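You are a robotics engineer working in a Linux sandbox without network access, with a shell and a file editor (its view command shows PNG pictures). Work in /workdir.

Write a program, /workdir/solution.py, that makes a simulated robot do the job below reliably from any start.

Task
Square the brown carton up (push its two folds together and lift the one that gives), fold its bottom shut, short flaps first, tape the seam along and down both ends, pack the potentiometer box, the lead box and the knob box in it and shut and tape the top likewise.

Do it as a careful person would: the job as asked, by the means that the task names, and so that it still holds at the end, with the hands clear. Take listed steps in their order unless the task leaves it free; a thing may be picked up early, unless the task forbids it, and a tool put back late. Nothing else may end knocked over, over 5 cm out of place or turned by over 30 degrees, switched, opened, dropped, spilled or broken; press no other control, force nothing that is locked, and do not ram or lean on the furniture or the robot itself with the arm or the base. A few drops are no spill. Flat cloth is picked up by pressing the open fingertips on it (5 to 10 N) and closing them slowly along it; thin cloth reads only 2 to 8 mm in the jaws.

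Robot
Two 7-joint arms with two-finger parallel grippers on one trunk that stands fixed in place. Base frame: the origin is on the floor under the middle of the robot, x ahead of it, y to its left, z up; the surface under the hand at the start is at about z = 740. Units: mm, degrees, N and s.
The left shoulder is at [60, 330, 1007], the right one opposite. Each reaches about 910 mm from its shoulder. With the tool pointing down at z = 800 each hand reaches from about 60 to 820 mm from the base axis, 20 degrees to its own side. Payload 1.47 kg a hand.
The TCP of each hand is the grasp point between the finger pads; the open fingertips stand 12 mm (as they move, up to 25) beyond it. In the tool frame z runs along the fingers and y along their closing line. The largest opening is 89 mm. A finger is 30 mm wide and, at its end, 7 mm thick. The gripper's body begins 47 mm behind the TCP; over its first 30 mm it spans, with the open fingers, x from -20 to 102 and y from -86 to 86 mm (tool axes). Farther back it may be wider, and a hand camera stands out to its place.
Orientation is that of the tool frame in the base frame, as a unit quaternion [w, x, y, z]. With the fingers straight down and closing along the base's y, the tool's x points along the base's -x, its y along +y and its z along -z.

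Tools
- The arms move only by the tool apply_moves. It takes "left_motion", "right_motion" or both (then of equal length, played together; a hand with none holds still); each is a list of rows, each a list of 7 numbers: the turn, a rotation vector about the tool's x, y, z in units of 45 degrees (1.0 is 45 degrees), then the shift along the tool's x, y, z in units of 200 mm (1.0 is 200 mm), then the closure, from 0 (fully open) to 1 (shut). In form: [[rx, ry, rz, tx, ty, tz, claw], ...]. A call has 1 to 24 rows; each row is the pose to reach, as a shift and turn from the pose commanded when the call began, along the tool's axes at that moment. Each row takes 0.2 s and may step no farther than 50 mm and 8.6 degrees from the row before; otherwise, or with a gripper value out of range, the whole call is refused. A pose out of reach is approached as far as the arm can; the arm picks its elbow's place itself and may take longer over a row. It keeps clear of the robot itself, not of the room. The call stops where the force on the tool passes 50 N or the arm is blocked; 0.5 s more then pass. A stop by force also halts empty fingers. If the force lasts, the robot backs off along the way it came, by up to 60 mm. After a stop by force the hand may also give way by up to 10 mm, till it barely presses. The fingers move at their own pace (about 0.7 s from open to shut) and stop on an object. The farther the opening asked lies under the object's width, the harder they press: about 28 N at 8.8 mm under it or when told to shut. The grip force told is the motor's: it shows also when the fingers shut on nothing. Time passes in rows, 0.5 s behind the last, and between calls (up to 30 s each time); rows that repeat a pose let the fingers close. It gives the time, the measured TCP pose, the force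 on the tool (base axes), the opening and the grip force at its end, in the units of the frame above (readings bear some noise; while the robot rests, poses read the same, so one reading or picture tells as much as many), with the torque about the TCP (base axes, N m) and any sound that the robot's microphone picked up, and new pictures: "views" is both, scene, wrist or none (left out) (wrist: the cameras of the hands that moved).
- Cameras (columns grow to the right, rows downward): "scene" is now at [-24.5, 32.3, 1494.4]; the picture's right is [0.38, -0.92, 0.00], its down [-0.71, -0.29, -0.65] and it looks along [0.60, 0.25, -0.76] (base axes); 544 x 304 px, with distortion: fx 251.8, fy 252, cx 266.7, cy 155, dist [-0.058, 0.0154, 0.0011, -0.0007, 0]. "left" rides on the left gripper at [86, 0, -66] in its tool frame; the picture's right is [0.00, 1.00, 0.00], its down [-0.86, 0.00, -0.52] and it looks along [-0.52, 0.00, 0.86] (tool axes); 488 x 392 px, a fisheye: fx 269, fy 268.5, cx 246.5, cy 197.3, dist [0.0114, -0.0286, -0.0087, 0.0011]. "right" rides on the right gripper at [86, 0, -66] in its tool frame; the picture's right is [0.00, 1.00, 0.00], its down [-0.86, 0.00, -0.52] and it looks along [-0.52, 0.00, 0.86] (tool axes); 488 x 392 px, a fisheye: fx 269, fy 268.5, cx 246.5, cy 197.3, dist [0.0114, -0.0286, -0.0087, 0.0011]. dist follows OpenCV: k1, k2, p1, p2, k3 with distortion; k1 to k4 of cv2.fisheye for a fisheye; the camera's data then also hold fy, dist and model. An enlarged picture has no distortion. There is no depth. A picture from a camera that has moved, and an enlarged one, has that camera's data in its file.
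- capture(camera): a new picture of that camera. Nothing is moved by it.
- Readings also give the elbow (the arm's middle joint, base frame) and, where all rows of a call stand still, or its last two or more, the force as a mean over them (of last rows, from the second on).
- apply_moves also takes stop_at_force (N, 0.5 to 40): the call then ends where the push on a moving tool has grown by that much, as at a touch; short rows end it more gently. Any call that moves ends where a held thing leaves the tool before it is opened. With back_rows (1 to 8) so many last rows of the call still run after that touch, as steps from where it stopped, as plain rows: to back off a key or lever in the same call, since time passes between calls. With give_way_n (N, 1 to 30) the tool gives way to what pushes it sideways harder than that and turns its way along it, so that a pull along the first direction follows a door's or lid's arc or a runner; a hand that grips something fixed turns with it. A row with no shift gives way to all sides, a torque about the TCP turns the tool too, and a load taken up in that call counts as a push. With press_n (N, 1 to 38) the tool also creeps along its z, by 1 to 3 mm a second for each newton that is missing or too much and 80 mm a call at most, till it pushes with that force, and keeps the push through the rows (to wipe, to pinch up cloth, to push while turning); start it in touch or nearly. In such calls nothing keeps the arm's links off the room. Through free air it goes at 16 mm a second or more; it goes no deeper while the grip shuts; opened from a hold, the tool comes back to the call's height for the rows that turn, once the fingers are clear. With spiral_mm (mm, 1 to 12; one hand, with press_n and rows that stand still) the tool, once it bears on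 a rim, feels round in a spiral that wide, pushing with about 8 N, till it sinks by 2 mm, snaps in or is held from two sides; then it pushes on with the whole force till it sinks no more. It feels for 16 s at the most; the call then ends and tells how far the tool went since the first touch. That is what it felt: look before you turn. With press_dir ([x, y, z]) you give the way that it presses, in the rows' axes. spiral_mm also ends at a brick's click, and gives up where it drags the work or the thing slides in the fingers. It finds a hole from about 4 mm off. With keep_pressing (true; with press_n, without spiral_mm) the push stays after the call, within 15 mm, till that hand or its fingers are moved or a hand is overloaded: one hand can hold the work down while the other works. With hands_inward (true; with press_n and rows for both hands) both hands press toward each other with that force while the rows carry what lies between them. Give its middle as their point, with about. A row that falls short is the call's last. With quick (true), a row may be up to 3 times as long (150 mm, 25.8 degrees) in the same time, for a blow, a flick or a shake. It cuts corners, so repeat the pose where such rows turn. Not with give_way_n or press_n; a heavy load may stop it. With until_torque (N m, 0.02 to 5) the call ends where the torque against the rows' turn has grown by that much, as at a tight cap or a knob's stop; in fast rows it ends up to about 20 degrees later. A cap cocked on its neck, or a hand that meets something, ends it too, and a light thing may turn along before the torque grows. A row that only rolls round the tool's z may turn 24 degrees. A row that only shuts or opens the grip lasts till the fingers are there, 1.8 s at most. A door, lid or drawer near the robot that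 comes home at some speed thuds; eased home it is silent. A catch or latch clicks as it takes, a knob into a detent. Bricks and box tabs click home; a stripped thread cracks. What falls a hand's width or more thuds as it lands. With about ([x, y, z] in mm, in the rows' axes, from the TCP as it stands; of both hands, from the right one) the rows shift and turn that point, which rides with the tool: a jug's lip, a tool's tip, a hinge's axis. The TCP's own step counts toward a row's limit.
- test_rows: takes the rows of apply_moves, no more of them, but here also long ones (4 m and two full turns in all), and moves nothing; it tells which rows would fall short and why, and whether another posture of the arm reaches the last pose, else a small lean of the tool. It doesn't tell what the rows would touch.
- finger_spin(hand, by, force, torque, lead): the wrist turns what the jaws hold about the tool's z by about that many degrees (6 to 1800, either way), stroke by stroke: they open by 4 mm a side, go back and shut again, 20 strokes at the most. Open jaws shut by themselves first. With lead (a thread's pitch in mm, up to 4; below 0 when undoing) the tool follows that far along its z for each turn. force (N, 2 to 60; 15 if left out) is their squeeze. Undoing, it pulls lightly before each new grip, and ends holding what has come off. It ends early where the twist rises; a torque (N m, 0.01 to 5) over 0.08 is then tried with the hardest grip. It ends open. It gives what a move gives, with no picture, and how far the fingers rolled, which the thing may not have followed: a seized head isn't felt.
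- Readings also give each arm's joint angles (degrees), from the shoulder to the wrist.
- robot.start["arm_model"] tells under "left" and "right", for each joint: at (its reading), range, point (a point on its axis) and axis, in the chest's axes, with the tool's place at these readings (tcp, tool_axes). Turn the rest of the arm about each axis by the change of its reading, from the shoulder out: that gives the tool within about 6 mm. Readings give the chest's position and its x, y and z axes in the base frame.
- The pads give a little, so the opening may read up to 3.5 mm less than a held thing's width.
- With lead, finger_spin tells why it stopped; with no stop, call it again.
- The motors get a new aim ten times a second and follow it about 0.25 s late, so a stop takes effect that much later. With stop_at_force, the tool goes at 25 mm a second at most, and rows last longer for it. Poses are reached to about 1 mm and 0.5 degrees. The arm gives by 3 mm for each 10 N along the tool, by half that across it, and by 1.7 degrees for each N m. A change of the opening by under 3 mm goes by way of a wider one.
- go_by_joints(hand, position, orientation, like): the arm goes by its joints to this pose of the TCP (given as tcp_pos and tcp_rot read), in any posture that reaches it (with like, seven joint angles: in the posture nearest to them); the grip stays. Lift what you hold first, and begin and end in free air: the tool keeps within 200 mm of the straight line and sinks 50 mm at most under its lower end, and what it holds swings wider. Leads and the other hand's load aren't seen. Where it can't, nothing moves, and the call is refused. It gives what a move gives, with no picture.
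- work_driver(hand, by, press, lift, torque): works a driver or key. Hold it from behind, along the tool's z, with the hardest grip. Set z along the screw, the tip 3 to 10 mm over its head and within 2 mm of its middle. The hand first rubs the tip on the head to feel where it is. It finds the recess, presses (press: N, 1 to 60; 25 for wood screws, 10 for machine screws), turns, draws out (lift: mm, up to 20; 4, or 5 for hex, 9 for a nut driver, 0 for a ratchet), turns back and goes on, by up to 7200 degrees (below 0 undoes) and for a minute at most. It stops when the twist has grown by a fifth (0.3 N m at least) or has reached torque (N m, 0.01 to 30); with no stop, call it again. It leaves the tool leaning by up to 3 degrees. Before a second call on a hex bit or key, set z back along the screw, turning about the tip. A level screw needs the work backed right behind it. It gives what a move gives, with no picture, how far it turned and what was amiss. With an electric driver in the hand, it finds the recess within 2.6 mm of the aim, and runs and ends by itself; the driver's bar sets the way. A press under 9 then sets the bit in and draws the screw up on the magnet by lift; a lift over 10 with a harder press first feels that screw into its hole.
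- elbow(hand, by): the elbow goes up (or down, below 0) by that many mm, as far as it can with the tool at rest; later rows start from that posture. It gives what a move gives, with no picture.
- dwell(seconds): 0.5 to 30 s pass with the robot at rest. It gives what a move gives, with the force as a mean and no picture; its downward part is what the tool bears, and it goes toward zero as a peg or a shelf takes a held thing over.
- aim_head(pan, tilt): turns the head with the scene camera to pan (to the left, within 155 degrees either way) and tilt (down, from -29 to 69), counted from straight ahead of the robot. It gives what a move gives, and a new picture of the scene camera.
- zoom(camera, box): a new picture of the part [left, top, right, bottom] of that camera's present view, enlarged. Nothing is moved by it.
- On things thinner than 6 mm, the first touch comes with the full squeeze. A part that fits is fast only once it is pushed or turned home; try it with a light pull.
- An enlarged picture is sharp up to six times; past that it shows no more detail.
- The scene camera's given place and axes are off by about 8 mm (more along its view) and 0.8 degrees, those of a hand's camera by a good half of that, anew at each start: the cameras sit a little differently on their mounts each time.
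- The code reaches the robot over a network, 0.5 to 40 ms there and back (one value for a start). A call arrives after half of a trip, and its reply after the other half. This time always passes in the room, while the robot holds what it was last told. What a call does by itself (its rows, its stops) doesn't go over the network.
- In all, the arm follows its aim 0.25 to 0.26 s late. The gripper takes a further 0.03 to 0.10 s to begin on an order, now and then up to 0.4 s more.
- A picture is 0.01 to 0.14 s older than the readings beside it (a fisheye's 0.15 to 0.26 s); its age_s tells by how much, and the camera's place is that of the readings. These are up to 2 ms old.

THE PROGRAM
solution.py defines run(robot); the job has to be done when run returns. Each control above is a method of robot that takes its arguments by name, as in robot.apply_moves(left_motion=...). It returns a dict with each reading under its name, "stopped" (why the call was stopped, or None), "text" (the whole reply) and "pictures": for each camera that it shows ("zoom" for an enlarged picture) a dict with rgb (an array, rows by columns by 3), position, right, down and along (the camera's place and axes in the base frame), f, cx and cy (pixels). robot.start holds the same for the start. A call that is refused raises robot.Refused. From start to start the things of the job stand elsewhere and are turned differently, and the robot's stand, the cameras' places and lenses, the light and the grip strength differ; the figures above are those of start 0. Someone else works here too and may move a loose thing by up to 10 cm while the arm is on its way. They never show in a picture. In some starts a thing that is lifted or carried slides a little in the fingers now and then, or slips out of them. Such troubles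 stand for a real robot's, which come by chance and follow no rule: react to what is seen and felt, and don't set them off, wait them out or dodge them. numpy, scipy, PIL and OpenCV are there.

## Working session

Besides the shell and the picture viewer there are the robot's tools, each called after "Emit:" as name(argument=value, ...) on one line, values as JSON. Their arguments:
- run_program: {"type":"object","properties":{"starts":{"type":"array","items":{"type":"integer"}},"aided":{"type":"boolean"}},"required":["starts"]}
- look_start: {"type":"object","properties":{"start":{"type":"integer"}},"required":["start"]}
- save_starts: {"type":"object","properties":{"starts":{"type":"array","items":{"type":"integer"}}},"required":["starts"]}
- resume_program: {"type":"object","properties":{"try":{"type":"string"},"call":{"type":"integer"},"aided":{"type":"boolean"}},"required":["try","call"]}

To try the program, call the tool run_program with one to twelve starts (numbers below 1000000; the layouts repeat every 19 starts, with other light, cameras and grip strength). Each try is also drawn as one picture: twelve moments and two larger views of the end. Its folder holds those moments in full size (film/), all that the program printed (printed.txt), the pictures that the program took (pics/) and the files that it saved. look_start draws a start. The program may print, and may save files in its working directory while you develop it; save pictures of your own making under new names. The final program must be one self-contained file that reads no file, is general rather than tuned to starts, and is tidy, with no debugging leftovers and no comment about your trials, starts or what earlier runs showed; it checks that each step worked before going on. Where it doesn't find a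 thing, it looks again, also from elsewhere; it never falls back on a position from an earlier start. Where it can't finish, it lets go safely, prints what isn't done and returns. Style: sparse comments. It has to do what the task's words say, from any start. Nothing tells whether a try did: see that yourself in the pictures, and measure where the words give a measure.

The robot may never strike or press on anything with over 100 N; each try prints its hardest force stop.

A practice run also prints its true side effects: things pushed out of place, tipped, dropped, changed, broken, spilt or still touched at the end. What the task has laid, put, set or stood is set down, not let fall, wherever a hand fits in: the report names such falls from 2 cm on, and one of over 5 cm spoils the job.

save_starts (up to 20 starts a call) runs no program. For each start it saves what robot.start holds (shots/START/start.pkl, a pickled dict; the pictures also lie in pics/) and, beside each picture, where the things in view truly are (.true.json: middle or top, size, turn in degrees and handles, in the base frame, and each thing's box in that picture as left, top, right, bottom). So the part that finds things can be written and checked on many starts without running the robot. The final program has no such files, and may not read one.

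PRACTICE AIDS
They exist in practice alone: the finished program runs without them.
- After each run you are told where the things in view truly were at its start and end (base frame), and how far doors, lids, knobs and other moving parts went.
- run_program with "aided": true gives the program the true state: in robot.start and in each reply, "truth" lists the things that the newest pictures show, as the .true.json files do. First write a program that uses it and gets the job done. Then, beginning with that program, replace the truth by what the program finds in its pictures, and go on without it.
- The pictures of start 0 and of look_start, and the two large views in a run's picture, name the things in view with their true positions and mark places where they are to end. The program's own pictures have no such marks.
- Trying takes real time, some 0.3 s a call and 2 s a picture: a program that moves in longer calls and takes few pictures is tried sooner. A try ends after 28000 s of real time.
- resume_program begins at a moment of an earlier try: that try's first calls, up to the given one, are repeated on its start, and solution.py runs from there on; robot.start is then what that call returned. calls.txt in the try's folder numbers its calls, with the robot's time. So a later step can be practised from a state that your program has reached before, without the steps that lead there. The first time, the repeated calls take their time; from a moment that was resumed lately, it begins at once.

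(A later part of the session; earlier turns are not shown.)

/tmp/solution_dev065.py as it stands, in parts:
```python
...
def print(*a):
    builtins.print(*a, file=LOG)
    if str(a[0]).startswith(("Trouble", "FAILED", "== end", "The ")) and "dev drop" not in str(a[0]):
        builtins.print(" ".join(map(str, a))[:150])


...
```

```bash
cd /workdir; sed -n 800,1200p solution.py
```

```text
            A.move(**{h: [(A.cmd[h][0] + np.clip(HIGH - A.cmd[h][0][2], 0, 40) * Z,), (*overhead(A.cmd[h]), 0.0)] for h in hands})
        for h in hands[::-1]:
            A.jump_upright(h, READY[h], OUTWARD[h], 135 if h == "left" else 15)

    def see(self, what, hue, model, guess, spread=(), **kw):
        values = self.eyes.find(hue, model, guess, spread, **kw)
        if values is None:
            raise Failed(f"the {what} can't be seen as expected")
        return values

    def see_carton(self, model, angles=(), spread=(), **kw):
        """Measures the carton's place and the model's angles, and gives these."""
        values = self.see("carton", "brown", model, np.r_[self.carton, angles], spread, **kw)
        self.carton, self.shape = values[:3], model(*values[3:])
        return values[3:]

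    def see_standing(self, spread=5):
        """Measures the standing carton and its near, far, left and right upper flaps' angles."""
        self.carton[2] = wrapped(self.carton[2], 180)
        values = self.see_carton(standing_model(self.middle), np.r_[self.skew, self.flaps], np.r_[3, np.ones(4) * spread])
        self.skew, self.flaps = values[0], values[1:]

    def unmoved(self, hue, model, pose, cameras):
        for camera in cameras:
            values, share = self.eyes.measure(hue, model, pose, camera=camera)
            if share > 0.25 and alike(values, pose, 6 if camera == "scene" else 10):
                return True
        return False

    def approach(self, paths, height=0.0):
        """Takes the hands to the second waypoints of paths by the carton, anew if it is moved meanwhile; gives its frame."""
        A, steady = self.arms, False
        for _ in range(4):
            before, F = self.carton, frame_at(self.carton, height)
            for h, path in paths.items():
                A.prepare(h, from_above([framed(F, w) for w in path]))
            A.hover(frame=F, **{h: path[:2] for h, path in paths.items()})
            if steady or self.unmoved("brown", lambda: self.shape, before, ("scene", *paths)):
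                return F
            A.move(frame=F, **{h: path[:1] for h, path in paths.items()})
            self.stand_back(*paths)
            self.see_carton(lambda: self.shape)
            steady = alike(before, self.carton, 5)
        raise Failed("the carton doesn't stay in its place")

    def survey(self):
        A, E = self.arms, self.eyes
        A.jump_upright("right", READY["right"], OUTWARD["right"], 15)
        # the left elbow swings over with the hand well inward, clear of the wall
        for first in (-45, 135):
            A.jump_upright("left", np.array([420, 90, 1150.0]), OUTWARD["left"], first)
        self.stand_back()
        A.call("aim_head", pan=0, tilt=52)
        for camera in ("scene", *HANDS):
            E.look(camera)
        for shift in (0, 50, -40):
            spots = {"left": ([440, 130, 890], [400, 75, 1000]), "right": ([420, -250, 880], [380, -75, 1000])}
            shown = {h: [(p + shift * X, tool([0.3, -s, -0.9], [0.7, s, 0]), 0.0) for p in spots[h]] for h, s in SIDE.items()}
            for h in HANDS:
                A.prepare(h, from_above(shown[h]))
            views = []
            for k in range(2):
                A.move(**{h: [shown[h][k]] * 3 for h in HANDS})
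                views += [(E.close_up(E.tips(h), 40), E.tips(h)) for h in HANDS]
            A.move(**{h: [(np.array([500, 190 * s, 980.0]), OUTWARD[h])] * 3 for h, s in SIDE.items()})
            for h in HANDS:
                E.calibrate(h, [(E.look(h), E.tips(h))])
            self.stand_back()
            if E.calibrate("scene", views):
                break
        else:
            raise Failed("the head's camera doesn't show the fingers")
        self.carton = (480, 0, 0)
        self.see_carton(flat_model, turns=range(-80, 91, 5), known=False)
        self.carton = beside(self.carton, 76)
        self.gun = self.see("tape gun", "gun", gun_model, (520, -350, 0), turns=ALL_ROUND, known=False)
        room = Room(E.look(), self.gun)
        self.place, self.clearing = room.work_place(), np.array([max(room.edge + 175, 550), -270, 0.0])

    def make_room(self):
        """Slides the flat carton under the fingertips till there is room beside its folds."""
        A = self.arms
        for _ in range(2):
            way = Room(self.eyes.look(), self.gun).squaring_way(self.carton, self.place)
            if not way:
                return

            def over(height):
                return {h: on_tips([0, 125 * s, 11 + height], OUTWARD[h], 60) for h, s in SIDE.items()}
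            F = self.approach(both(over(125), over(45)))
            A.move(frame=F, **both(over(5)), mm=12)
            depth = -1.5
            while depth < 9 and min(A.force(h)[2] for h in HANDS) < 5:
                depth += 1.5
                A.move(frame=F, **both(*[over(-depth)] * 3))
            poses = np.vstack([np.linspace(self.carton, way[0], 4), np.linspace(*way, 4)[1:]])
            A.move(**{h: [framed(frame_at(pose), w) for pose in poses] for h, w in over(-depth).items()}, mm=10, deg=2.5)
            A.shift(40 * Z, *HANDS)
            self.stand_back()
            self.carton = way[-1]
            self.see_carton(flat_model)

    def pop_open(self):
        """Pushes the folds together and lifts the right one, which gives."""
        A = self.arms
        corner, claw = np.array([-15, 0, tip(70)]), closure(70)

        def left(y, z, lean=4):
            R = turn(X, -lean) @ OUTWARD["left"]
            return np.array([0, y, z]) - R @ corner, R, claw

        def right(point):
            R = turn(X, -6) @ OUTWARD["right"]
            return point - R @ corner, R, claw
        F = self.approach({"left": [left(193, 160), left(193, 75), left(189, 9, 14), left(197, 100, 14)], "right": [right([0, -193, z]) for z in (160, 75, 0)]})
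        A.hover(frame=F, left=[left(193, 15)], right=[right([0, -193, 13.5])], mm=15, stop_at_force=12)
        A.move(frame=F, left=[left(193, 3), left(189, 3)], right=[right([0, -193, 1.5]), right([0, -173, 1.5])], mm=4)
        A.move(frame=F, right=[right([0, y, z]) for y, z in ((-173, 21.5), (-149, 21.5), (-169, 31.5))], mm=4)
        hinge = np.array([0, -32, -6])
        angles = np.linspace(20, 75, 12)
        A.move(frame=F, right=[right(hinge + 144 * rise(a)) for a in angles],
               left=[left(189, np.interp(a, [20, 75], [3, 9]), np.interp(a, [20, 75], [4, 14])) for a in angles], stop_at_force=15)
        A.move(frame=F, right=[right(hinge + 150 * rise(a)) for a in (65, 55, 45, 40)] + [right(hinge + 150 * rise(40) + [0, -30, 40])])
        A.move(frame=F, left=[left(197, 12, 14), left(197, 100, 14)])
        self.carton, self.opening = beside(self.carton, 77), 25.0

    def overfold(self, start, seconds):
        """Hooks the upper right fold and holds the walls well past square, since they spring back."""
        A = self.arms
        H, slide = turn(X, 15) @ tool(-Z, X), 80 if start < 45 else 0

        def slid(a):
            return -slide * ramp(a, 42, 86) * Y

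        def hook(a, down, y=0.0):
            return np.array([0, y - 109, 3 - down]) + 150 * rise(a) + slid(a) - H @ [0, 30, tip(60)], H, closure(60)

        def stop(a, off=0.0, up=0.0):
            R = turn(X, -np.interp(a, [50, 88], [14, 25])) @ OUTWARD["left"]
            return np.array([0, 112 + off, np.interp(a, [50, 88], [9, 26]) + up]) + slid(a) - R @ [-15, 0, tip(70)], R, closure(70)
        if start < 70:
            F = self.approach({"left": [stop(20, 8, 140), stop(20, 8, 40), stop(20), stop(88), stop(88, 120, 220)],
                               "right": [hook(start, -140, -16), hook(start, -45, -16), hook(88, 8), hook(134, 19)]})
            A.move(frame=F, left=[stop(20, 8), stop(20, 2)], right=[hook(start, 9, -14)], mm=10)
            angles = np.linspace(start, 88, 16)
            A.move(frame=F, left=[stop(a) for a in angles], right=[hook(a, 8, np.interp(a, [30, 60], [9, 3])) for a in angles])
            A.move(frame=F, right=[hook(88, 17)], mm=3)
            A.move(frame=F, left=[stop(88, 25, 40), stop(88, 120, 220)])
            self.stand_back("left")
        else:
            F = self.approach({"right": [hook(start, -120, -12), hook(start, -30, -12), hook(134, 19)]})
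            A.move(frame=F, right=[hook(start, 6, -10), hook(start, 8), hook(88, 17)], mm=5)
        A.play(frame=F, right=[hook(a, 19) for a in np.linspace(90, 134, 12)], stop_at_force=25)
        A.call("dwell", seconds=seconds)
        A.move(frame=F, right=[hook(a, 12) for a in np.linspace(130, 91, 8)] + [hook(91, 12), hook(91, -40)], mm=12)
        self.carton, self.opening = beside(self.carton, -slide), 90.0

    def see_tube(self):
        """Measures the lying carton and how far it is opened."""
        for angle in (self.opening, 25, 88, 55, 3):
            values = self.eyes.find("brown", tube_model, np.r_[self.carton, angle], [25])
            if values is not None:
                self.carton, self.opening, self.shape = values[:3], values[3], tube_model(values[3])
                return
        raise Failed("the lying carton can't be seen as expected")

    def square(self):
        for _ in range(7):
            self.see_tube()
            if abs(self.opening - 90.5) < 4:
                return
            if self.opening < 12:
                self.carton = beside(self.carton, -76)
                self.see_carton(flat_model)
                self.make_room()
                self.pop_open()
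            else:
                self.overfold(self.opening, 20 if self.opening < 80 else 10)
            self.stand_back()
        raise Failed("the carton doesn't stay square")

    def carry(self, height, n, half, d, path):
        """Squeezes the carton at that height between the walls that face n (in its frame), and takes it
        through the (grip's middle, turn) waypoints that path gives for its frame onto the table."""
        A = self.arms

        def grips(gap, at=np.zeros(3), Q=np.eye(3)):
            return {h: side_grip(at + Q @ n * s * (half + gap), Q @ n * s, Q @ d) for h, s in SIDE.items()}

        def squeeze():
            return (A.force("left") - A.force("right")) @ F[1] @ n / 2

        def away(at, Q):
            return grips(40, at + 45 * Z - 45 * Q @ d, Q)
        F = frame_at(self.carton, height)
        ahead = [(F[1].T @ (at - F[0]), F[1].T @ Q) for at, Q in path(*F)]
        F = self.approach(both(grips(45, 100 * Z), grips(24), *[grips(0, *w) for w in ahead], away(*ahead[-1])), height)
        gap = 0.0
        A.move(frame=F, **both(*[grips(gap)] * 3), mm=5)
        while squeeze() < 8.5:
            gap -= np.clip((10.5 - squeeze()) / 2.2, 1, 4)
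            if gap < -14:
                raise Failed("the carton isn't between the hands")
            A.move(frame=F, **both(*[grips(gap)] * 3))
        *way, (at, Q) = path(*F)
        A.move(**both(*[grips(gap, *w) for w in way], grips(gap, at + 10 * Z, Q)), mm=20)
        A.play(**both(grips(gap, at - 7 * Z, Q)), mm=1.5, stop_at_force=3)
        A.move(**both(grips(4, at, Q), grips(22, at, Q)), mm=6)
        A.forget(*HANDS)
        A.move(**both(away(at, Q)))
        self.stand_back()

    def tip_over(self, half, heights, x):
        """Turns the carton a quarter turn, its near side up; heights are its middle's before, between and after."""
        self.see_carton(lambda: self.shape)
        end = np.array([x, 20, TABLE + heights[2]])

        def path(start, axes):
            yaw, way = rotvec(axes)[2], [(start + 20 * Z, axes)]
            for t in np.linspace(0, 1, 13)[1:]:
                at = start + (end - start) * t
                at[2] = max(at[2] + 20, TABLE + np.interp(t, [0, 0.25, 0.8, 1], np.repeat(heights, [1, 2, 1])))
                way.append((at, turn(Z, yaw * (1 - t)) @ turn(Y, 90 * t)))
            return way + [(end, way[-1][1])]
        self.carry(heights[0], Y, half, turn(Y, -35) @ -Z, path)
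        self.carton = np.r_[end[:2], 0]

    def straighten(self, slack=12):
        """Turns the standing carton till its seam points at the robot, and sets it on the work place."""
        for _ in range(5):
            self.see_standing((3, 3, 12, 12))
            yaw = self.carton[2]
            if abs(yaw) < slack / 3 and np.abs(self.carton[:2] - self.place).max() < slack:
                return
            n, half, by, place = Y, 78.7, -yaw, self.place
            if abs(yaw) > 52:
                n, half, by, place = np.sign(yaw) * X, 113.7, np.sign(yaw) * 43 - yaw, (490, 15)
            end = np.r_[place, TABLE + self.middle + 10]

            def path(start, axes):
                way = [(start + (end - start) * t + 12 * Z, turn(Z, by * t) @ axes) for t in np.linspace(0, 1, 7)]
                return way + [(end, way[-1][1])]
            self.carry(self.middle + 10, n, half, -Z, path)
            self.carton = np.r_[place, yaw + by]
        raise Failed("the carton doesn't stand straight")

    def stand_up(self):
        self.attempt(self.tip_over, 113.7, (78.7, 163, ON_FLAPS), 475)
        self.carton[2] = 90
        self.attempt(self.straighten)

    def turn_over(self):
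        self.attempt(self.tip_over, 78.7, (ON_FLAPS, 182, ON_END), 490)
        self.shape = lying_model()
        self.attempt(self.tip_over, 78.7, (ON_END, 138, ON_BOTTOM + 8), 495)
        self.middle, self.flaps = ON_BOTTOM, np.zeros(4)
        self.attempt(self.straighten)

    def fold_short(self, deepest):
        """Bends the short upper flaps in by deepest; they spring back to little over half of that."""
        A = self.arms
        self.see_standing()

        def at(a, off=0.0, up=0.0):
            lean = np.interp(a, [110, 165], [0.1, 0])
            return {h: on_flap(112 * s * X + (47 + up) * Z, s * X, a, np.interp(a, [0, 90], [64, 53]),
                               tool((0.12 + lean - lean * s) * X - 0.12 * s * Y - Z, s * X), off) for h, s in SIDE.items()}
        clear = {h: moved(w, 60 * SIDE[h] * Y + 20 * Z) for h, w in at(0, 0, 45).items()}
        F = self.approach(both(at(0, 18, 45), at(0, 18, 28), at(90), at(deepest), clear), self.middle)
        A.move(frame=F, **both(at(0, 15), *[at(a) for a in np.arange(0, 111, 10)]), stop_at_force=20)
        self.flaps[:2] = 0.55 * deepest
        A.play(frame=F, **both(*[at(a) for a in np.linspace(112, deepest, 9)]), stop_at_force=10)
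        A.call("dwell", seconds=3)
        A.move(frame=F, **both(*[at(a) for a in np.linspace(deepest - 10, 0.5 * deepest, 7)], at(0.5 * deepest, 0, 30), at(0, 0, 45), clear))
        self.stand_back()
        self.see_standing((12, 12, 5, 5))
        if self.flaps[:2].min() < 40:
            raise Failed("the short flaps aren't folded")

    def fold_long(self):
        """Folds the long flaps, which spring back to about half-way. They jam on the edges of short flaps that
        stand proud, so such flaps are held down, first by a hand and then by the first long flap."""
        A = self.arms
        self.see_standing((1, 1, 15, 15))
        in_turn, self.proud = self.proud, True
        by_hand = in_turn and self.flaps[2:].max() < 25
        start = [long_flap(0, max(-self.flaps[2:].min(), 0), up) for up in (65, 42, 0)]
        arc = both(start[2], *[long_flap(a) for a in np.linspace(0, 98, 14)], long_flap(98))
        paths = both(*start, long_flap(90), long_flap(0, 15, 65))
        hold = [on_tips([0, 36, z], leaning(Y, 6), 89) for z in (190, 140, 85, 43)]
        if by_hand:
            paths["left"] = [*hold, hold[0], *paths["left"]]
        F = self.approach(paths, self.middle)
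        if by_hand:
            A.move(frame=F, left=hold[2:], mm=15, stop_at_force=20)
            A.move(frame=F, right=arc["right"], stop_at_force=18)
            A.move(frame=F, left=hold[2::-1] + paths["left"][5:7], mm=30)
            A.move(frame=F, left=arc["left"], stop_at_force=18)
        elif in_turn:
            for h in HANDS[::1 if self.flaps[2] > self.flaps[3] else -1]:
                A.move(frame=F, **{h: arc[h]}, stop_at_force=18)
        else:
            A.move(frame=F, **arc, stop_at_force=16)
        self.flaps[:] = 90, 90, 45, 45
        A.move(frame=F, **both(*[long_flap(a) for a in (80, 70, 60, 50, 40)], long_flap(0, 15, 65)))
        self.stand_back()
        self.see_standing((1, 1, 15, 15))
        if self.flaps[2:].min() < 28:
            raise Failed("the long flaps aren't folded")

    def shut(self, deepest):
        self.attempt(self.fold_short, deepest)
        self.proud = deepest < 150
        self.attempt(self.fold_long, tries=4)

    def hand_for(self, gun):
        """The right hand's pose that puts the held gun at a frame."""
        origin, axes = self.held or GRIP
        R = gun[1] @ axes.T
        return gun[0] - R @ origin, R

    def see_gun(self):
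        """The gun's pose, the model that it fits and, if it stands on its edge, the side that its hub is on."""
        E = self.eyes
        pose, share = E.measure("gun", gun_model, self.gun)
        if share > SURE["gun"]:
            return pose, gun_model, 0
        for cameras in (("scene", "right"), ("right",), ("scene",), ("left",)):
            pics, fits = [E.look(camera) for camera in cameras], []
            for model, side in GUN_POSES:
                for rough, _ in likely_places(pics, "gun", model, self.gun, ALL_ROUND):
                    fits += [(score, pose, model, side) for pose, score in likely_places(pics, "gun", model, rough, range(-30, 31, 5))
                             if score > 0.37 and any(shows(pic, "red", placed(model, pose)[1].mean(0)) for pic in pics)]
            if fits:
                _, rough, model, side = max(fits, key=lambda found: found[0])
                pose, share = max((E.measure("gun", model, rough, camera=camera) for camera in cameras), key=lambda found: found[1])
                return pose if share > 0.2 else rough, model, side
        raise Failed("the tape gun can't be seen")

    def tidy_gun(self):
        """Gives the gun's pose once it lies in its place, hub up."""
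        for _ in range(10):
            self.stand_back()
            gun, model, side = self.see_gun()
            if model is gun_model:
                moved_by_others = not self.astray and not alike(gun, self.gun, 25)
                if moved_by_others and self.arms.plan("right", self.gun_way(gun), -50)[0] < 120:
                    self.gun = gun
                if alike(gun, self.gun, 25):
                    self.astray = False
                    return gun
            self.astray = True
            self.see_standing()
            if side:
                self.topple_gun(np.vstack(placed(model, gun)), frame_at(gun)[1], side)
            elif model is upset_gun_model and alike(gun, self.clearing, 30):
                self.right_gun(gun)
            else:
                b, goal = (-17, self.gun) if model is gun_model else (17, self.clearing)
                try:
                    self.drag_gun(gun, b, goal)
                except Failed:
                    self.withdraw()
                    self.pull_gun(framed(frame_at(gun), ([35.5, 0, 58],))[0])
        raise Failed("the tape gun isn't back in its place")

    def stances(self, point, along):
        """Hands and tool axes for closing across a direction at a point, the upright ones first."""
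        away = unit(point - frame_at(self.carton, point[2] - TABLE)[0])
        for lean, h, camera in itertools.product((0, 15, 30, -15), HANDS[::-1], (along, -along)):
            inward = unit((self.arms.chain[h].point[0] - point) * [1, 1, 0])
            yield h, leaning(camera, 0, math.tan(math.radians(lean)) * (inward if lean > 0 else -away))

    def pinch_gun(self, ways):
        """Of the (hand, waypoints from a grip on), takes the first that the arm follows well and clear of the carton,
        and shuts the hand at its grip."""
        A, F = self.arms, frame_at(self.carton)
        for h, (grip, *way) in ways:
            path = [moved(grip, 150 * Z), grip, *way]
            hand = (np.vstack([np.r_[HAND * [1, 1 - 0.4 * grip[2], 1], WRIST] @ w[1].T + w[0] for w in path]) - F[0]) @ F[1]
            gap = (np.abs(hand) - [114, 80, self.middle + 105]).max(1).min()
            if gap > 0 and hand[:, 2].min() > 35 and A.plan(h, from_above(path))[0] < 150:
                A.prepare(h, from_above(path))
                A.hover(**{h: [path[0], moved(grip, 60 * Z)]})
                A.move(**{h: [grip]}, mm=5, stop_at_force=10)
                A.move(**{h: [(*grip[:2], 1.0)] * 2})
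                return h, [w[:2] for w in way]
        raise Failed("the tape gun lies out of reach")

    def topple_gun(self, corners, axes, side):
        """Takes a gun that stands on its edge by its top and tips it over, if it can be onto its plate."""
        top = corners[corners[:, 2] > corners[:, 2].max() - 20].mean(0)

        def tipping(R, hub):
            grip, edge = on_tips(top - 25 * Z, R, 89), np.r_[top[:2], TABLE] - 27 * hub
            way = [framed((edge, turn(np.cross(hub, Z), a)), moved(grip, -edge)) for a in range(0, 46, 9)]
            return way + [moved(way[-1], -60 * way[-1][1][:, 2]), (way[-1][0] + 160 * Z, R)]
        h, way = self.pinch_gun((h, tipping(R, s * axes[:, 1])) for s in (side, -side) for h, R in self.stances(top, axes[:, 0]))
        self.arms.play(**{h: way[:-2]}, stop_at_force=15)
        self.arms.forget(h)
        self.arms.move(**{h: [(None, None, 0.0)] * 3 + way[-2:]}, mm=10)
```

```bash
cd /workdir; sed -n 1200,1600p solution.py
```

```text
        self.arms.move(**{h: [(None, None, 0.0)] * 3 + way[-2:]}, mm=10)

    def drag_gun(self, gun, b, goal):
        """Slides the gun by its handle, which lies at b, out from the carton and towards a pose, as far as a hand can follow."""
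        A, (origin, axes), yaw = self.arms, frame_at(gun), gun[2] + wrapped(goal[2] - gun[2])
        leftmost = origin[1] + (block((-153, 155), (-62, 62), (0,)) @ axes[1]).max()
        clear = gun - max(leftmost - self.carton[1] + 100, 0) * Y * (gun[1] > goal[1] + 40)
        via = self.clearing if abs(yaw - gun[2]) > 30 else goal
        stops = [gun, clear, np.r_[via[:2], gun[2]], np.r_[via[:2], yaw], np.r_[goal[:2], yaw]]
        frames = [frame_at(pose) for p, q in zip(stops, stops[1:]) for pose in np.linspace(p, q, 1 + math.ceil(np.abs((q - p) * [1, 1, 2]).max() / 25))[1:]]

        def slide(a, R, share):
            grip = on_tips(np.array([a, b, 10.0]), axes.T @ R, 55)
            way = [framed(frame, moved(grip, 3 * Z)) for frame in frames[:math.ceil(share * len(frames))]]
            return [framed((origin, axes), grip), *way, moved(way[-1], 120 * Z)]
        h, way = self.pinch_gun((h, slide(a, R, share)) for share in (1, 0.65, 0.4, 0.2)
                                for h, R in self.stances(origin, axes[:, 0]) for a in (-85, -130, -56))
        if A.width(h) > 15:
            A.play(**{h: way[:-1]}, stop_at_force=15, holding=True)
        A.forget(h)
        A.move(**{h: [(None, None, closure(55))] * 3 + [(A.cmd[h][0] + 120 * Z,)]}, mm=20)

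    def pull_gun(self, top):
        """Presses the shut fingertips on top of the roll and slides the gun out from the carton, or else nearer."""
        by = (self.carton[1] - 240 - top[1]) * Y if top[1] > self.carton[1] - 200 else np.r_[self.clearing[:2] - top[:2], 0]
        by *= min(160 / np.linalg.norm(by), 1)
        h, way = self.pinch_gun((h, [moved(on_tips(top, R, 0), d) for d in (4 * Z, by, by + 120 * Z)])
                                for along in (-Y, X) for h, R in self.stances(top, along))
        self.arms.play(**{h: [(None,)] * 8 + way[:1]}, mm=12, press_n=9)
        self.arms.forget(h)
        self.arms.shift(120 * Z, h)

    def right_gun(self, gun):
        """Rolls an upset gun sideways just over the table, well past its edge, and lets it settle as the open hand rolls back."""
        A, axes = self.arms, frame_at(gun)[1]
        grip = self.hand_for(frame_at(beside(gun, 34)))
        above, near = moved(grip, axes @ [20, 0, 130]), moved(grip, axes @ [-30, 0, 40])
        parts = np.vstack([drum(90, -26, 56, (-29, 29)), drum(197, 34, 14, (-29, 29)), block((-98,), (-11, 11), (-15, 15))])

        def rolled(t, up):
            Q = turn(Y, 36 * t) @ turn(X, 145 * t)
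            return np.r_[grip[0][:2], TABLE + up - (parts @ Q[2]).min()], axes @ Q @ axes.T @ grip[1]
        way = [rolled(t, 15) for t in np.linspace(0, 1, 16)]
        A.prepare("right", [above, grip, *way], wrist=-50)
        A.hover(right=[(*near, closure(60))])
        A.move(right=[grip], mm=5, stop_at_force=10)
        A.move(right=[(*grip, 1.0)] * 2)
        if abs(A.width("right") - 22) > 4:
            raise Failed("the upset tape gun can't be gripped")
        A.move(right=way, mm=10, deg=5, holding=True, stop_at_force=25)
        A.play(right=[rolled(1, -12)], mm=3, stop_at_force=3, holding=True)
        A.forget("right")
        A.move(right=[(None, None, 0.0)] * 4 + [rolled(t, 0) for t in np.linspace(1, 0.2, 13)] + [moved(near, 20 * Z), above], mm=20, deg=6)
        A.jump_upright("right", READY["right"], OUTWARD["right"], 15)

    def gun_way(self, gun):
        """The hand's way down to the lying gun and up with it, forward so that the wrist stays off the shoulder."""
        F = frame_at(gun)
        p, R = self.hand_for(F)
        return [(p + F[1] @ by, R) for by in ([70, 0, 100], [12, 0, 42], [0, 0, 0], [10, 0, 25], [60, 0, 65])] + GUN_WAY + [self.hand_for(ON_SHOW)]

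    def grip_gun(self):
        """Grips the gun, and gives the way up."""
        A = self.arms
        for _ in range(4):
            gun = self.tidy_gun()
            above, near, grip, *up = way = self.gun_way(gun)
            A.prepare("right", way, wrist=-50)
            A.hover(right=[(*near, closure(60))])
            if self.unmoved("gun", gun_model, gun, ("right", "scene")):
                A.move(right=[grip], mm=5, stop_at_force=10)
                A.move(right=[(*grip, 1.0)] * 2)
                if abs(A.width("right") - 22) < 4:
                    self.held, self.astray = GRIP, True
                    return up
                A.move(right=[(*grip, closure(60))] * 2 + [near])
            A.move(right=[above])
        raise Failed("the tape gun can't be gripped")

    def pick_gun(self):
        A, way = self.arms, self.grip_gun()
        A.move(right=way[:1], mm=10, holding=True)
        A.hover(right=way[1:] + way[-1:] * 2, mm=30, deg=6, holding=True)
        A.forget("right")
        self.shown = A.joints("right")
        self.check_grip()

    def check_grip(self):
        """Measures how the gun has slid and turned between the pads."""
        A, E = self.arms, self.eyes

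        def held(v):
            return turn(Y, v[2]) @ GRIP[0] + GRIP[1] @ [v[0], 0, v[1]], turn(Y, v[2]) @ GRIP[1]

        def solids(v):
            origin, axes = framed(A.pose("right"), held(v))[:2]
            return [s @ axes.T + origin for s in gun_model()]
        pic = E.close_up(solids([0, 0, 0]), 40)
        values, share = fit([colour(pic, "gun")], lambda v: [[project(pic, s) for s in solids(v)]], np.zeros(3), [10, 3, 4], REACHES)
        if share > 0.15:
            # the plate hides the root of the handle, which draws the fit towards the nose
            self.held = held(values - [3.4, 0, 0])

    def put_gun(self):
        A = self.arms
        _, _, (p, R), *way = self.gun_way(self.gun)
        if self.shown is not None:
            A.move(right=way[-1:], mm=30, deg=6, holding=True)
            A.jump("right", *way[-1], self.shown)
            A.move(right=GUN_WAY[::-1], mm=30, deg=6, holding=True)
        A.hover(right=way[1::-1], mm=30, deg=6, holding=True)
        A.play(right=[(p + 8 * Z, R), (p - 10 * Z, R)], mm=3, stop_at_force=4, holding=True)
        self.release_gun()

    def release_gun(self):
        A = self.arms
        self.held = self.shown = None
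        A.sync("right")
        p, R = A.cmd["right"]
        away = np.clip(HIGH - p[2], 40, 110) * Z + 70 * R[:, 2] * [1, 1, 0] * (p[2] < 800)
        A.move(right=[(p, R, closure(60))] * 3 + [(p + 40 * Z + 0.15 * away * [1, 1, 0],), (p + away, R, 0.0)], mm=20)
        A.jump_upright("right", READY["right"], OUTWARD["right"], 15)

    def lay_tape(self):
        """Rolls the tape up the far wall, along the seam and down the near wall."""
        A = self.arms
        if self.astray:
            self.tidy_gun()
        self.straighten(18)
        self.pick_gun()
        lean, upright, rest = leaning(X, -35), tool(-Z, X), self.flaps[2:].min()

        def hold(a, press=0.0):
            return on_tips([-60, 0, 53 + 54 * math.cos(math.radians(a)) - press], lean, min(154 - 108 * math.sin(math.radians(a)), 89))

        def back(x, y, z):
            return np.array([x + 15, y, z + tip(89)]), upright, 0.0
        aside = [moved(hold(90), [-15, 0, 40]), moved(hold(90), [-15, 150, 90])]
        behind = [back(60, 170, 150), back(122, 120, 110), back(122, 0, 90), back(122, 0, 10)]
        F = self.approach({"left": [moved(hold(rest), 90 * Z), moved(hold(rest), 30 * Z), hold(90), *aside]}, self.middle)
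        A.move(frame=F, left=[moved(hold(rest), 10 * Z), *[hold(a) for a in np.linspace(rest, 90, 6)], hold(90, 5)], mm=8, stop_at_force=25)
        run = TapeRun(self, F)
        try:
            run.come_in()
            run.roll((113.7, TAIL, 0, 3, 88))
            for z in (TAIL, 24, 42):
                run.roll((113.7, z, 0, 5, 88))
            run.roll((113.7, 48.8, 0, 5, 88), (113.7, 48.8, 30, 5, 87), (110, 52.8, 60, 5, 86), (110, 52.8, 90, 6, 85), (105, 52.8, 90, 6, 84))
            for x in (85, 60, 35):
                run.roll((x, 52.8, 90, 7, 82))
            if "rip" not in A.heard:
                raise Failed("no tape comes off the roll")
            self.flaps[:] = 90
            A.move(frame=F, left=aside)
            self.stand_back("left")
            for x, phi in ((10, 74), (-15, 64), (-40, 54), (-65, 46), (-85, 42)):
                run.roll((x, 52.8, 90, 6, phi))
            A.prepare("left", from_above([framed(F, w) for w in behind]))
            A.hover(frame=F, left=behind[:3])
            begun = self.shows_tape(self.eyes.look("left"), F, [114, 0, 16], [114, 0, 40])
            A.move(frame=F, left=[behind[3], back(114, 0, 10)], mm=10)
            run.offset[0] = min(run.offset[0] + 2, 1)
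            run.roll((-100, 52.8, 90, 4.5, 42))
            run.roll((-110, 52.8, 90, 4, 42), (-110, 52.8, 120, 4, 42))
            run.roll((-113.7, 48.8, 150, 4, 42))
            run.roll((-113.7, 48.8, 180, 4, 42), (-113.7, 44, 180, 4, 42))
            for z in (36, 26, 16):
                run.roll((-113.7, z, 180, 4.5, 42))
            self.laid = begun
            run.finish()
        finally:
            run.leave()
        A.back_out("left")
        self.stand_back("left")
        self.put_gun()

    def tape(self):
        if not self.laid:
            self.lay_tape()
        begun, self.laid = self.laid, False
        self.see_standing((1, 1, 10, 10))
        if self.flaps[2:].min() < 60:
            raise Failed("the tape doesn't hold the flaps down")
        pic, F = self.eyes.close_up(placed(lambda: self.shape, self.carton), 10), frame_at(self.carton, self.middle)
        if not (begun and self.shows_tape(pic, F, [-102, 0, 53], [102, 0, 53]) and self.shows_tape(pic, F, [-114, 0, 16], [-114, 0, 40])):
            raise Failed("the tape can't be seen all along the seam and down both ends")

    def shows_tape(self, pic, frame, start, end):
        """Whether a line on the carton is of a deeper brown than the card on both sides of it."""
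        line = np.linspace(start, end, 25)
        tints = [sample(pic["tint"], project(pic, (line + y * Y) @ frame[1].T + frame[0])[None])[0, :, :2].sum(1) for y in (-42, -8, 8, 42)]
        contrast = np.minimum(tints[1] - tints[0], tints[2] - tints[3])
        return np.mean(contrast > 0.25) > 0.85

    def seal(self):
        try:
            self.attempt(self.tape, tries=6)
        finally:
            self.attempt(self.tidy_gun)

    def splay(self):
        """Bends the long top flaps outward, so that the hand fits in."""
        A = self.arms
        self.see_standing((5, 5, 15, 15))

        def spread(a, off=0.0, up=0.0):
            return {h: on_flap(77 * s * Y + (51 + up) * Z, -s * Y, a, np.interp(a, [0, 70], [62, 52]), leaning(s * Y, 27), off)
                    for h, s in SIDE.items()}
        F = self.approach(both(spread(0, -50, 110), spread(0, 14, 50), spread(75), spread(35, 0, 90)), ON_BOTTOM)
        A.move(frame=F, **both(spread(0, 14), *[spread(a) for a in np.linspace(0, 75, 11)]), stop_at_force=20)
        self.flaps[2:] = -40
        A.call("dwell", seconds=12)
        A.move(frame=F, **both(*[spread(a) for a in (65, 55, 45, 35)], spread(35, 0, 90)))
        self.stand_back()
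        self.see_standing((5, 5, 15, 15))
        if self.flaps[2:].max() > -30:
            raise Failed("the top flaps don't stay open")

    def box_way(self, box, height):
        """The best of the grips on a box, and the way round that it goes into the carton."""
        A, options = self.arms, []
        inward = unit(np.r_[A.chain["left"].point[0][:2] - box[:2], 0])
        for flip in (0, 180):
            B = frame_at(box + [0, 0, flip])
            for lean in (0, 5, 10, 15):
                tilt = turn(B[1][:, 0], -lean * np.sign(inward @ B[1][:, 1]))
                p, R, _ = framed((B[0] + 25 * Z, tilt @ B[1]), moved(box_grip(height), -25 * Z))
                hand = HAND @ R.T + p
                near = np.abs((hand - frame_at(self.carton)[0]) @ frame_at(self.carton)[1])[:, :2] - [115, 140]
                crowding = max(hand[:, 1].max() - max(WALL, box[1] + 70), 0) + max(15 - near.max(1).min(), 0)
                for yaw in (90, -90):
                    inside = framed(frame_at(self.carton + [0, 0, yaw]), box_grip(height))
                    way = [(p + 190 * Z, R), (p, R), (p + 210 * Z, R), moved(inside, 215 * Z), inside]
                    options.append((A.plan("left", from_above(way))[0] + 2 * crowding + 4 * lean, way, yaw))
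                if min(option[0] for option in options[-2:]) < 40 + 2 * crowding:
                    break
        return min(options, key=lambda option: option[0])[1:]

    def shows_inside(self, hue):
        rim = lattice(np.r_[-105:106:3], np.r_[-70:71:3], 100) @ frame_at(self.carton)[1].T + frame_at(self.carton)[0]
        pic = self.eyes.close_up([rim.reshape(-1, 3)], 10, "left")
        return plan_view(pic, colour(pic, hue), rim).mean() > 0.02

    def grip_box(self, name):
        """Grips a box, and gives its height and the way round that it goes into the carton."""
        A, hue = self.arms, BOXES[name]
        for _ in range(4):
            *box, height = self.see(name, hue, box_model, (500, 300, 0, 46), [5], turns=range(-90, 90, 10), known=False)
            height = 40 if height < 46 else 52
            box = self.eyes.measure(hue, lambda: box_model(height), box, camera=self.eyes.camera)[0]
            way, yaw = self.box_way(box, height)
            above, grip = way[:2]
            A.prepare("left", from_above(way))
            A.hover(left=[(*above, closure(80)), moved(grip, 60 * Z)])
            A.move(left=[moved(grip, 36 * Z)], mm=12)
            if self.unmoved(hue, lambda: box_model(height), box, ("left", "scene")):
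                A.move(left=[grip], mm=5, stop_at_force=8)
                A.move(left=[(*grip, 1.0)] * 2)
                if abs(A.width("left") + height - 91) < 4:
                    self.box = grip
                    return height, yaw
                A.move(left=[(*grip, closure(80))] * 2)
            A.move(left=[above])
            self.stand_back()
        raise Failed(f"the {name} can't be gripped")

    def put_box(self):
        """Sets the held box back where it was taken from."""
        A = self.arms
        A.move(left=[moved(self.box, (max(A.pos("left")[2] - self.box[0][2], 30)) * Z), moved(self.box, 30 * Z)], mm=30, holding=True)
        A.play(left=[moved(self.box, -8 * Z)], mm=3, stop_at_force=3, holding=True)
        A.move(left=[(None, None, closure(80))] * 3 + [moved(self.box, 150 * Z)], mm=20)

    def pack(self, name, x, floor):
        """Lays a box across the carton, x from its middle and with its underside floor over the table."""
        A = self.arms
        self.see_standing()
        if self.shows_inside(BOXES[name]):
            return
        height, yaw = self.grip_box(name)

        def inside(share, up):
            return framed(frame_at(self.carton), framed(([share * x, 0, floor + up], turn(Z, yaw)), box_grip(height)))
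        try:
            A.move(left=[moved(self.box, 30 * Z)], mm=10, holding=True)
            A.hover(left=[moved(self.box, 210 * Z), inside(0.8, 215 - floor)], mm=30, holding=True)
            if not self.unmoved("brown", lambda: self.shape, self.carton, ("scene", "left")):
                A.move(left=[(READY["left"] - 100 * Z,)], mm=30, holding=True)
                self.see_standing()
                A.hover(left=[inside(0.8, 215 - floor)], mm=30, holding=True)
        finally:
            A.forget("left")
        A.move(left=[inside(0.8, 65), inside(1, 50), inside(1, 28)], mm=8, stop_at_force=10, holding=True)
        A.play(left=[inside(1, -10)], mm=3, stop_at_force=4, holding=True)
        A.move(left=[(None, None, closure(99 - height))] * 3 + [inside(1, 35), inside(0.8, 55), inside(0.8, 190 - floor)], mm=15)
        self.box = None
        self.stand_back()
        self.see_standing()
        if not self.shows_inside(BOXES[name]):
            raise Failed(f"the {name} can't be seen in the carton")

    def fill(self):
        self.attempt(self.splay)
        for name, x, floor in zip(BOXES, (36, -38, 0), (7, 7, 47)):
            self.attempt(self.pack, name, x, floor, tries=5)


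class TapeRun:
    """Guides the held gun's roller over the carton by feel. A station is x, z, the face's normal, the push and the handle's angle."""

    def __init__(self, job, frame):
        self.job, self.arms, self.frame = job, job.arms, frame
        self.offset, self.free, self.at = np.zeros(3), np.zeros(3), None

    def pose(self, x, z, facing, push, phi):
        n = turn(Y, -facing) @ X
        return self.job.hand_for(rolling_at([x, 0, z] + 12 * n - push * give(phi) @ n + self.offset, phi))

    def come_in(self):
        A, F, show = self.arms, self.frame, self.job.hand_for(ON_SHOW)
        way = [moved(self.pose(90, 90, 0, 0, 72), -120 * Y), self.pose(126, 75, 0, 0, 76), self.pose(126, 35, 0, 0, 86), self.pose(126, TAIL, 0, 0, 88)]
        ahead = [self.pose(*s) for s in ((110, 53, 90, 6, 85), (-85, 53, 90, 6, 42), (-114, 45, 180, 4, 42), (-114, TAIL, 180, 4, 42),
                                         (-125, TAIL, 180, 0, 60), (-135, 100, 180, 0, 60))]
        A.prepare("right", [show, *[framed(F, w) for w in way + ahead], show])
        A.hover(frame=F, right=way[:2], mm=30, deg=6, holding=True)
        self.at = 126, 35, 0, 0, 86
        A.hover(frame=F, right=way[2:], mm=15, deg=4, holding=True)
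        A.call("dwell", seconds=1)
        self.free, A.heard = A.force("right"), ""

    def roll(self, *stations):
        A = self.arms
        x, z, facing, push, phi = self.at = stations[-1]
        n = turn(Y, -facing) @ X
        least = 1.5 if 90 < facing < 180 else push - 1.7
        for _ in range(12):
            A.move(frame=self.frame, right=[self.pose(*s) for s in (*stations, self.at)], mm=5, deg=3, holding=True, stop_at_force=20)
            force, stations = (A.force("right") - self.free) @ self.frame[1], [self.at]
            felt = force @ n
            # a push from below means that the roller is still on top of the edge
            if facing > 90 and force[2] > 2.5 and facing - math.degrees(math.atan2(force[2], force[0])) > 22:
                self.offset[0] -= 3
                continue
            self.offset += np.clip(0.8 * (felt - push) * (n @ give(phi) @ n), -4, 4) * n
            if least < felt < push + 3:
                return
        raise Failed("the roller doesn't meet the carton")

    def finish(self):
        """Rolls on as far as the arm has room by its shoulder, then tilts the blade into the tape."""
        A, end = self.arms, TAIL
        try:
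            self.roll((-113.7, end, 180, 4.5, 42))
        except Slipped:
            raise
        except Failed:
            end += 10
        A.heard = ""
        for phi in range(46, 67, 4):
            blade = (rolling_at(np.zeros(3), phi)[1] @ (BLADE - ROLLER))[0]
            self.at = -113.7 - max(blade - 12, 0), end, 180, 4, phi
            A.move(frame=self.frame, right=[self.pose(*self.at)] * 2, mm=4, deg=3, holding=True, stop_at_force=10)
            if "snap" in A.heard:
                return

    def leave(self):
        """Lifts the gun off and over the carton, which also tears an uncut tape on the blade."""
        if self.at is not None:
            x, z, facing, _, phi = self.at
            x, phi = x + 16 * math.cos(math.radians(facing)), np.clip(phi, 58, 76)
            self.arms.move(frame=self.frame, right=[self.pose(x, z + 16 * (facing == 90), facing, 0, phi), self.pose(x, 100, facing, 0, phi)], mm=10, holding=True)
            self.arms.forget("right")


def run(robot):
    job = Job(robot)
    steps = [("finding the things", job.attempt, job.survey),
             ("squaring the carton up", job.attempt, job.square),
             ("standing it on end", job.stand_up),
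             ("folding the bottom shut", job.shut, 168),
             ("taping the bottom", job.seal),
             ("turning the carton over", job.turn_over),
             ("packing the three boxes", job.fill),
             ("folding the top shut", job.shut, 112),
             ("taping the top", job.seal)]
    for done, (_, step, *args) in enumerate(steps):
        try:
            step(*args)
        except Failed as trouble:
            print(f"Stopped, since {trouble}. Not done: {', '.join(name for name, *_ in steps[done:])}.")
            return
    print("The carton is packed and taped.")
```

```bash
cd /workdir; cp -r dev dev_bak5; python3 -c "
import ast,sys
src=open('solution.py').read(); t=ast.parse(src)
import re,collections
names=collections.Counter(re.findall(r'[A-Za-z_]\w*',src))
for n in ast.walk(t):
    if isinstance(n,(ast.FunctionDef,ast.ClassDef)) and names[n.name]<2: print('unused',n.name)
for n in t.body:
    if isinstance(n,ast.Assign):
        for x in ast.walk(n.targets[0]):
            if isinstance(x,ast.Name) and names[x.id]<2: print('unused const',x.id)
for f in ast.walk(t):
    if isinstance(f,ast.FunctionDef):
        st={x.id for x in ast.walk(f) if isinstance(x,ast.Name) and isinstance(x.ctx,ast.Store)}
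        ld={x.id for x in ast.walk(f) if isinstance(x,ast.Name) and isinstance(x.ctx,ast.Load)}
        a={x.arg for x in f.args.args}
        u=(st|a)-ld-{'_','self'}
        if u: print(f.name,u)
"
```

```text
likely_places {'score'}
roll {'x', 'z'}
```

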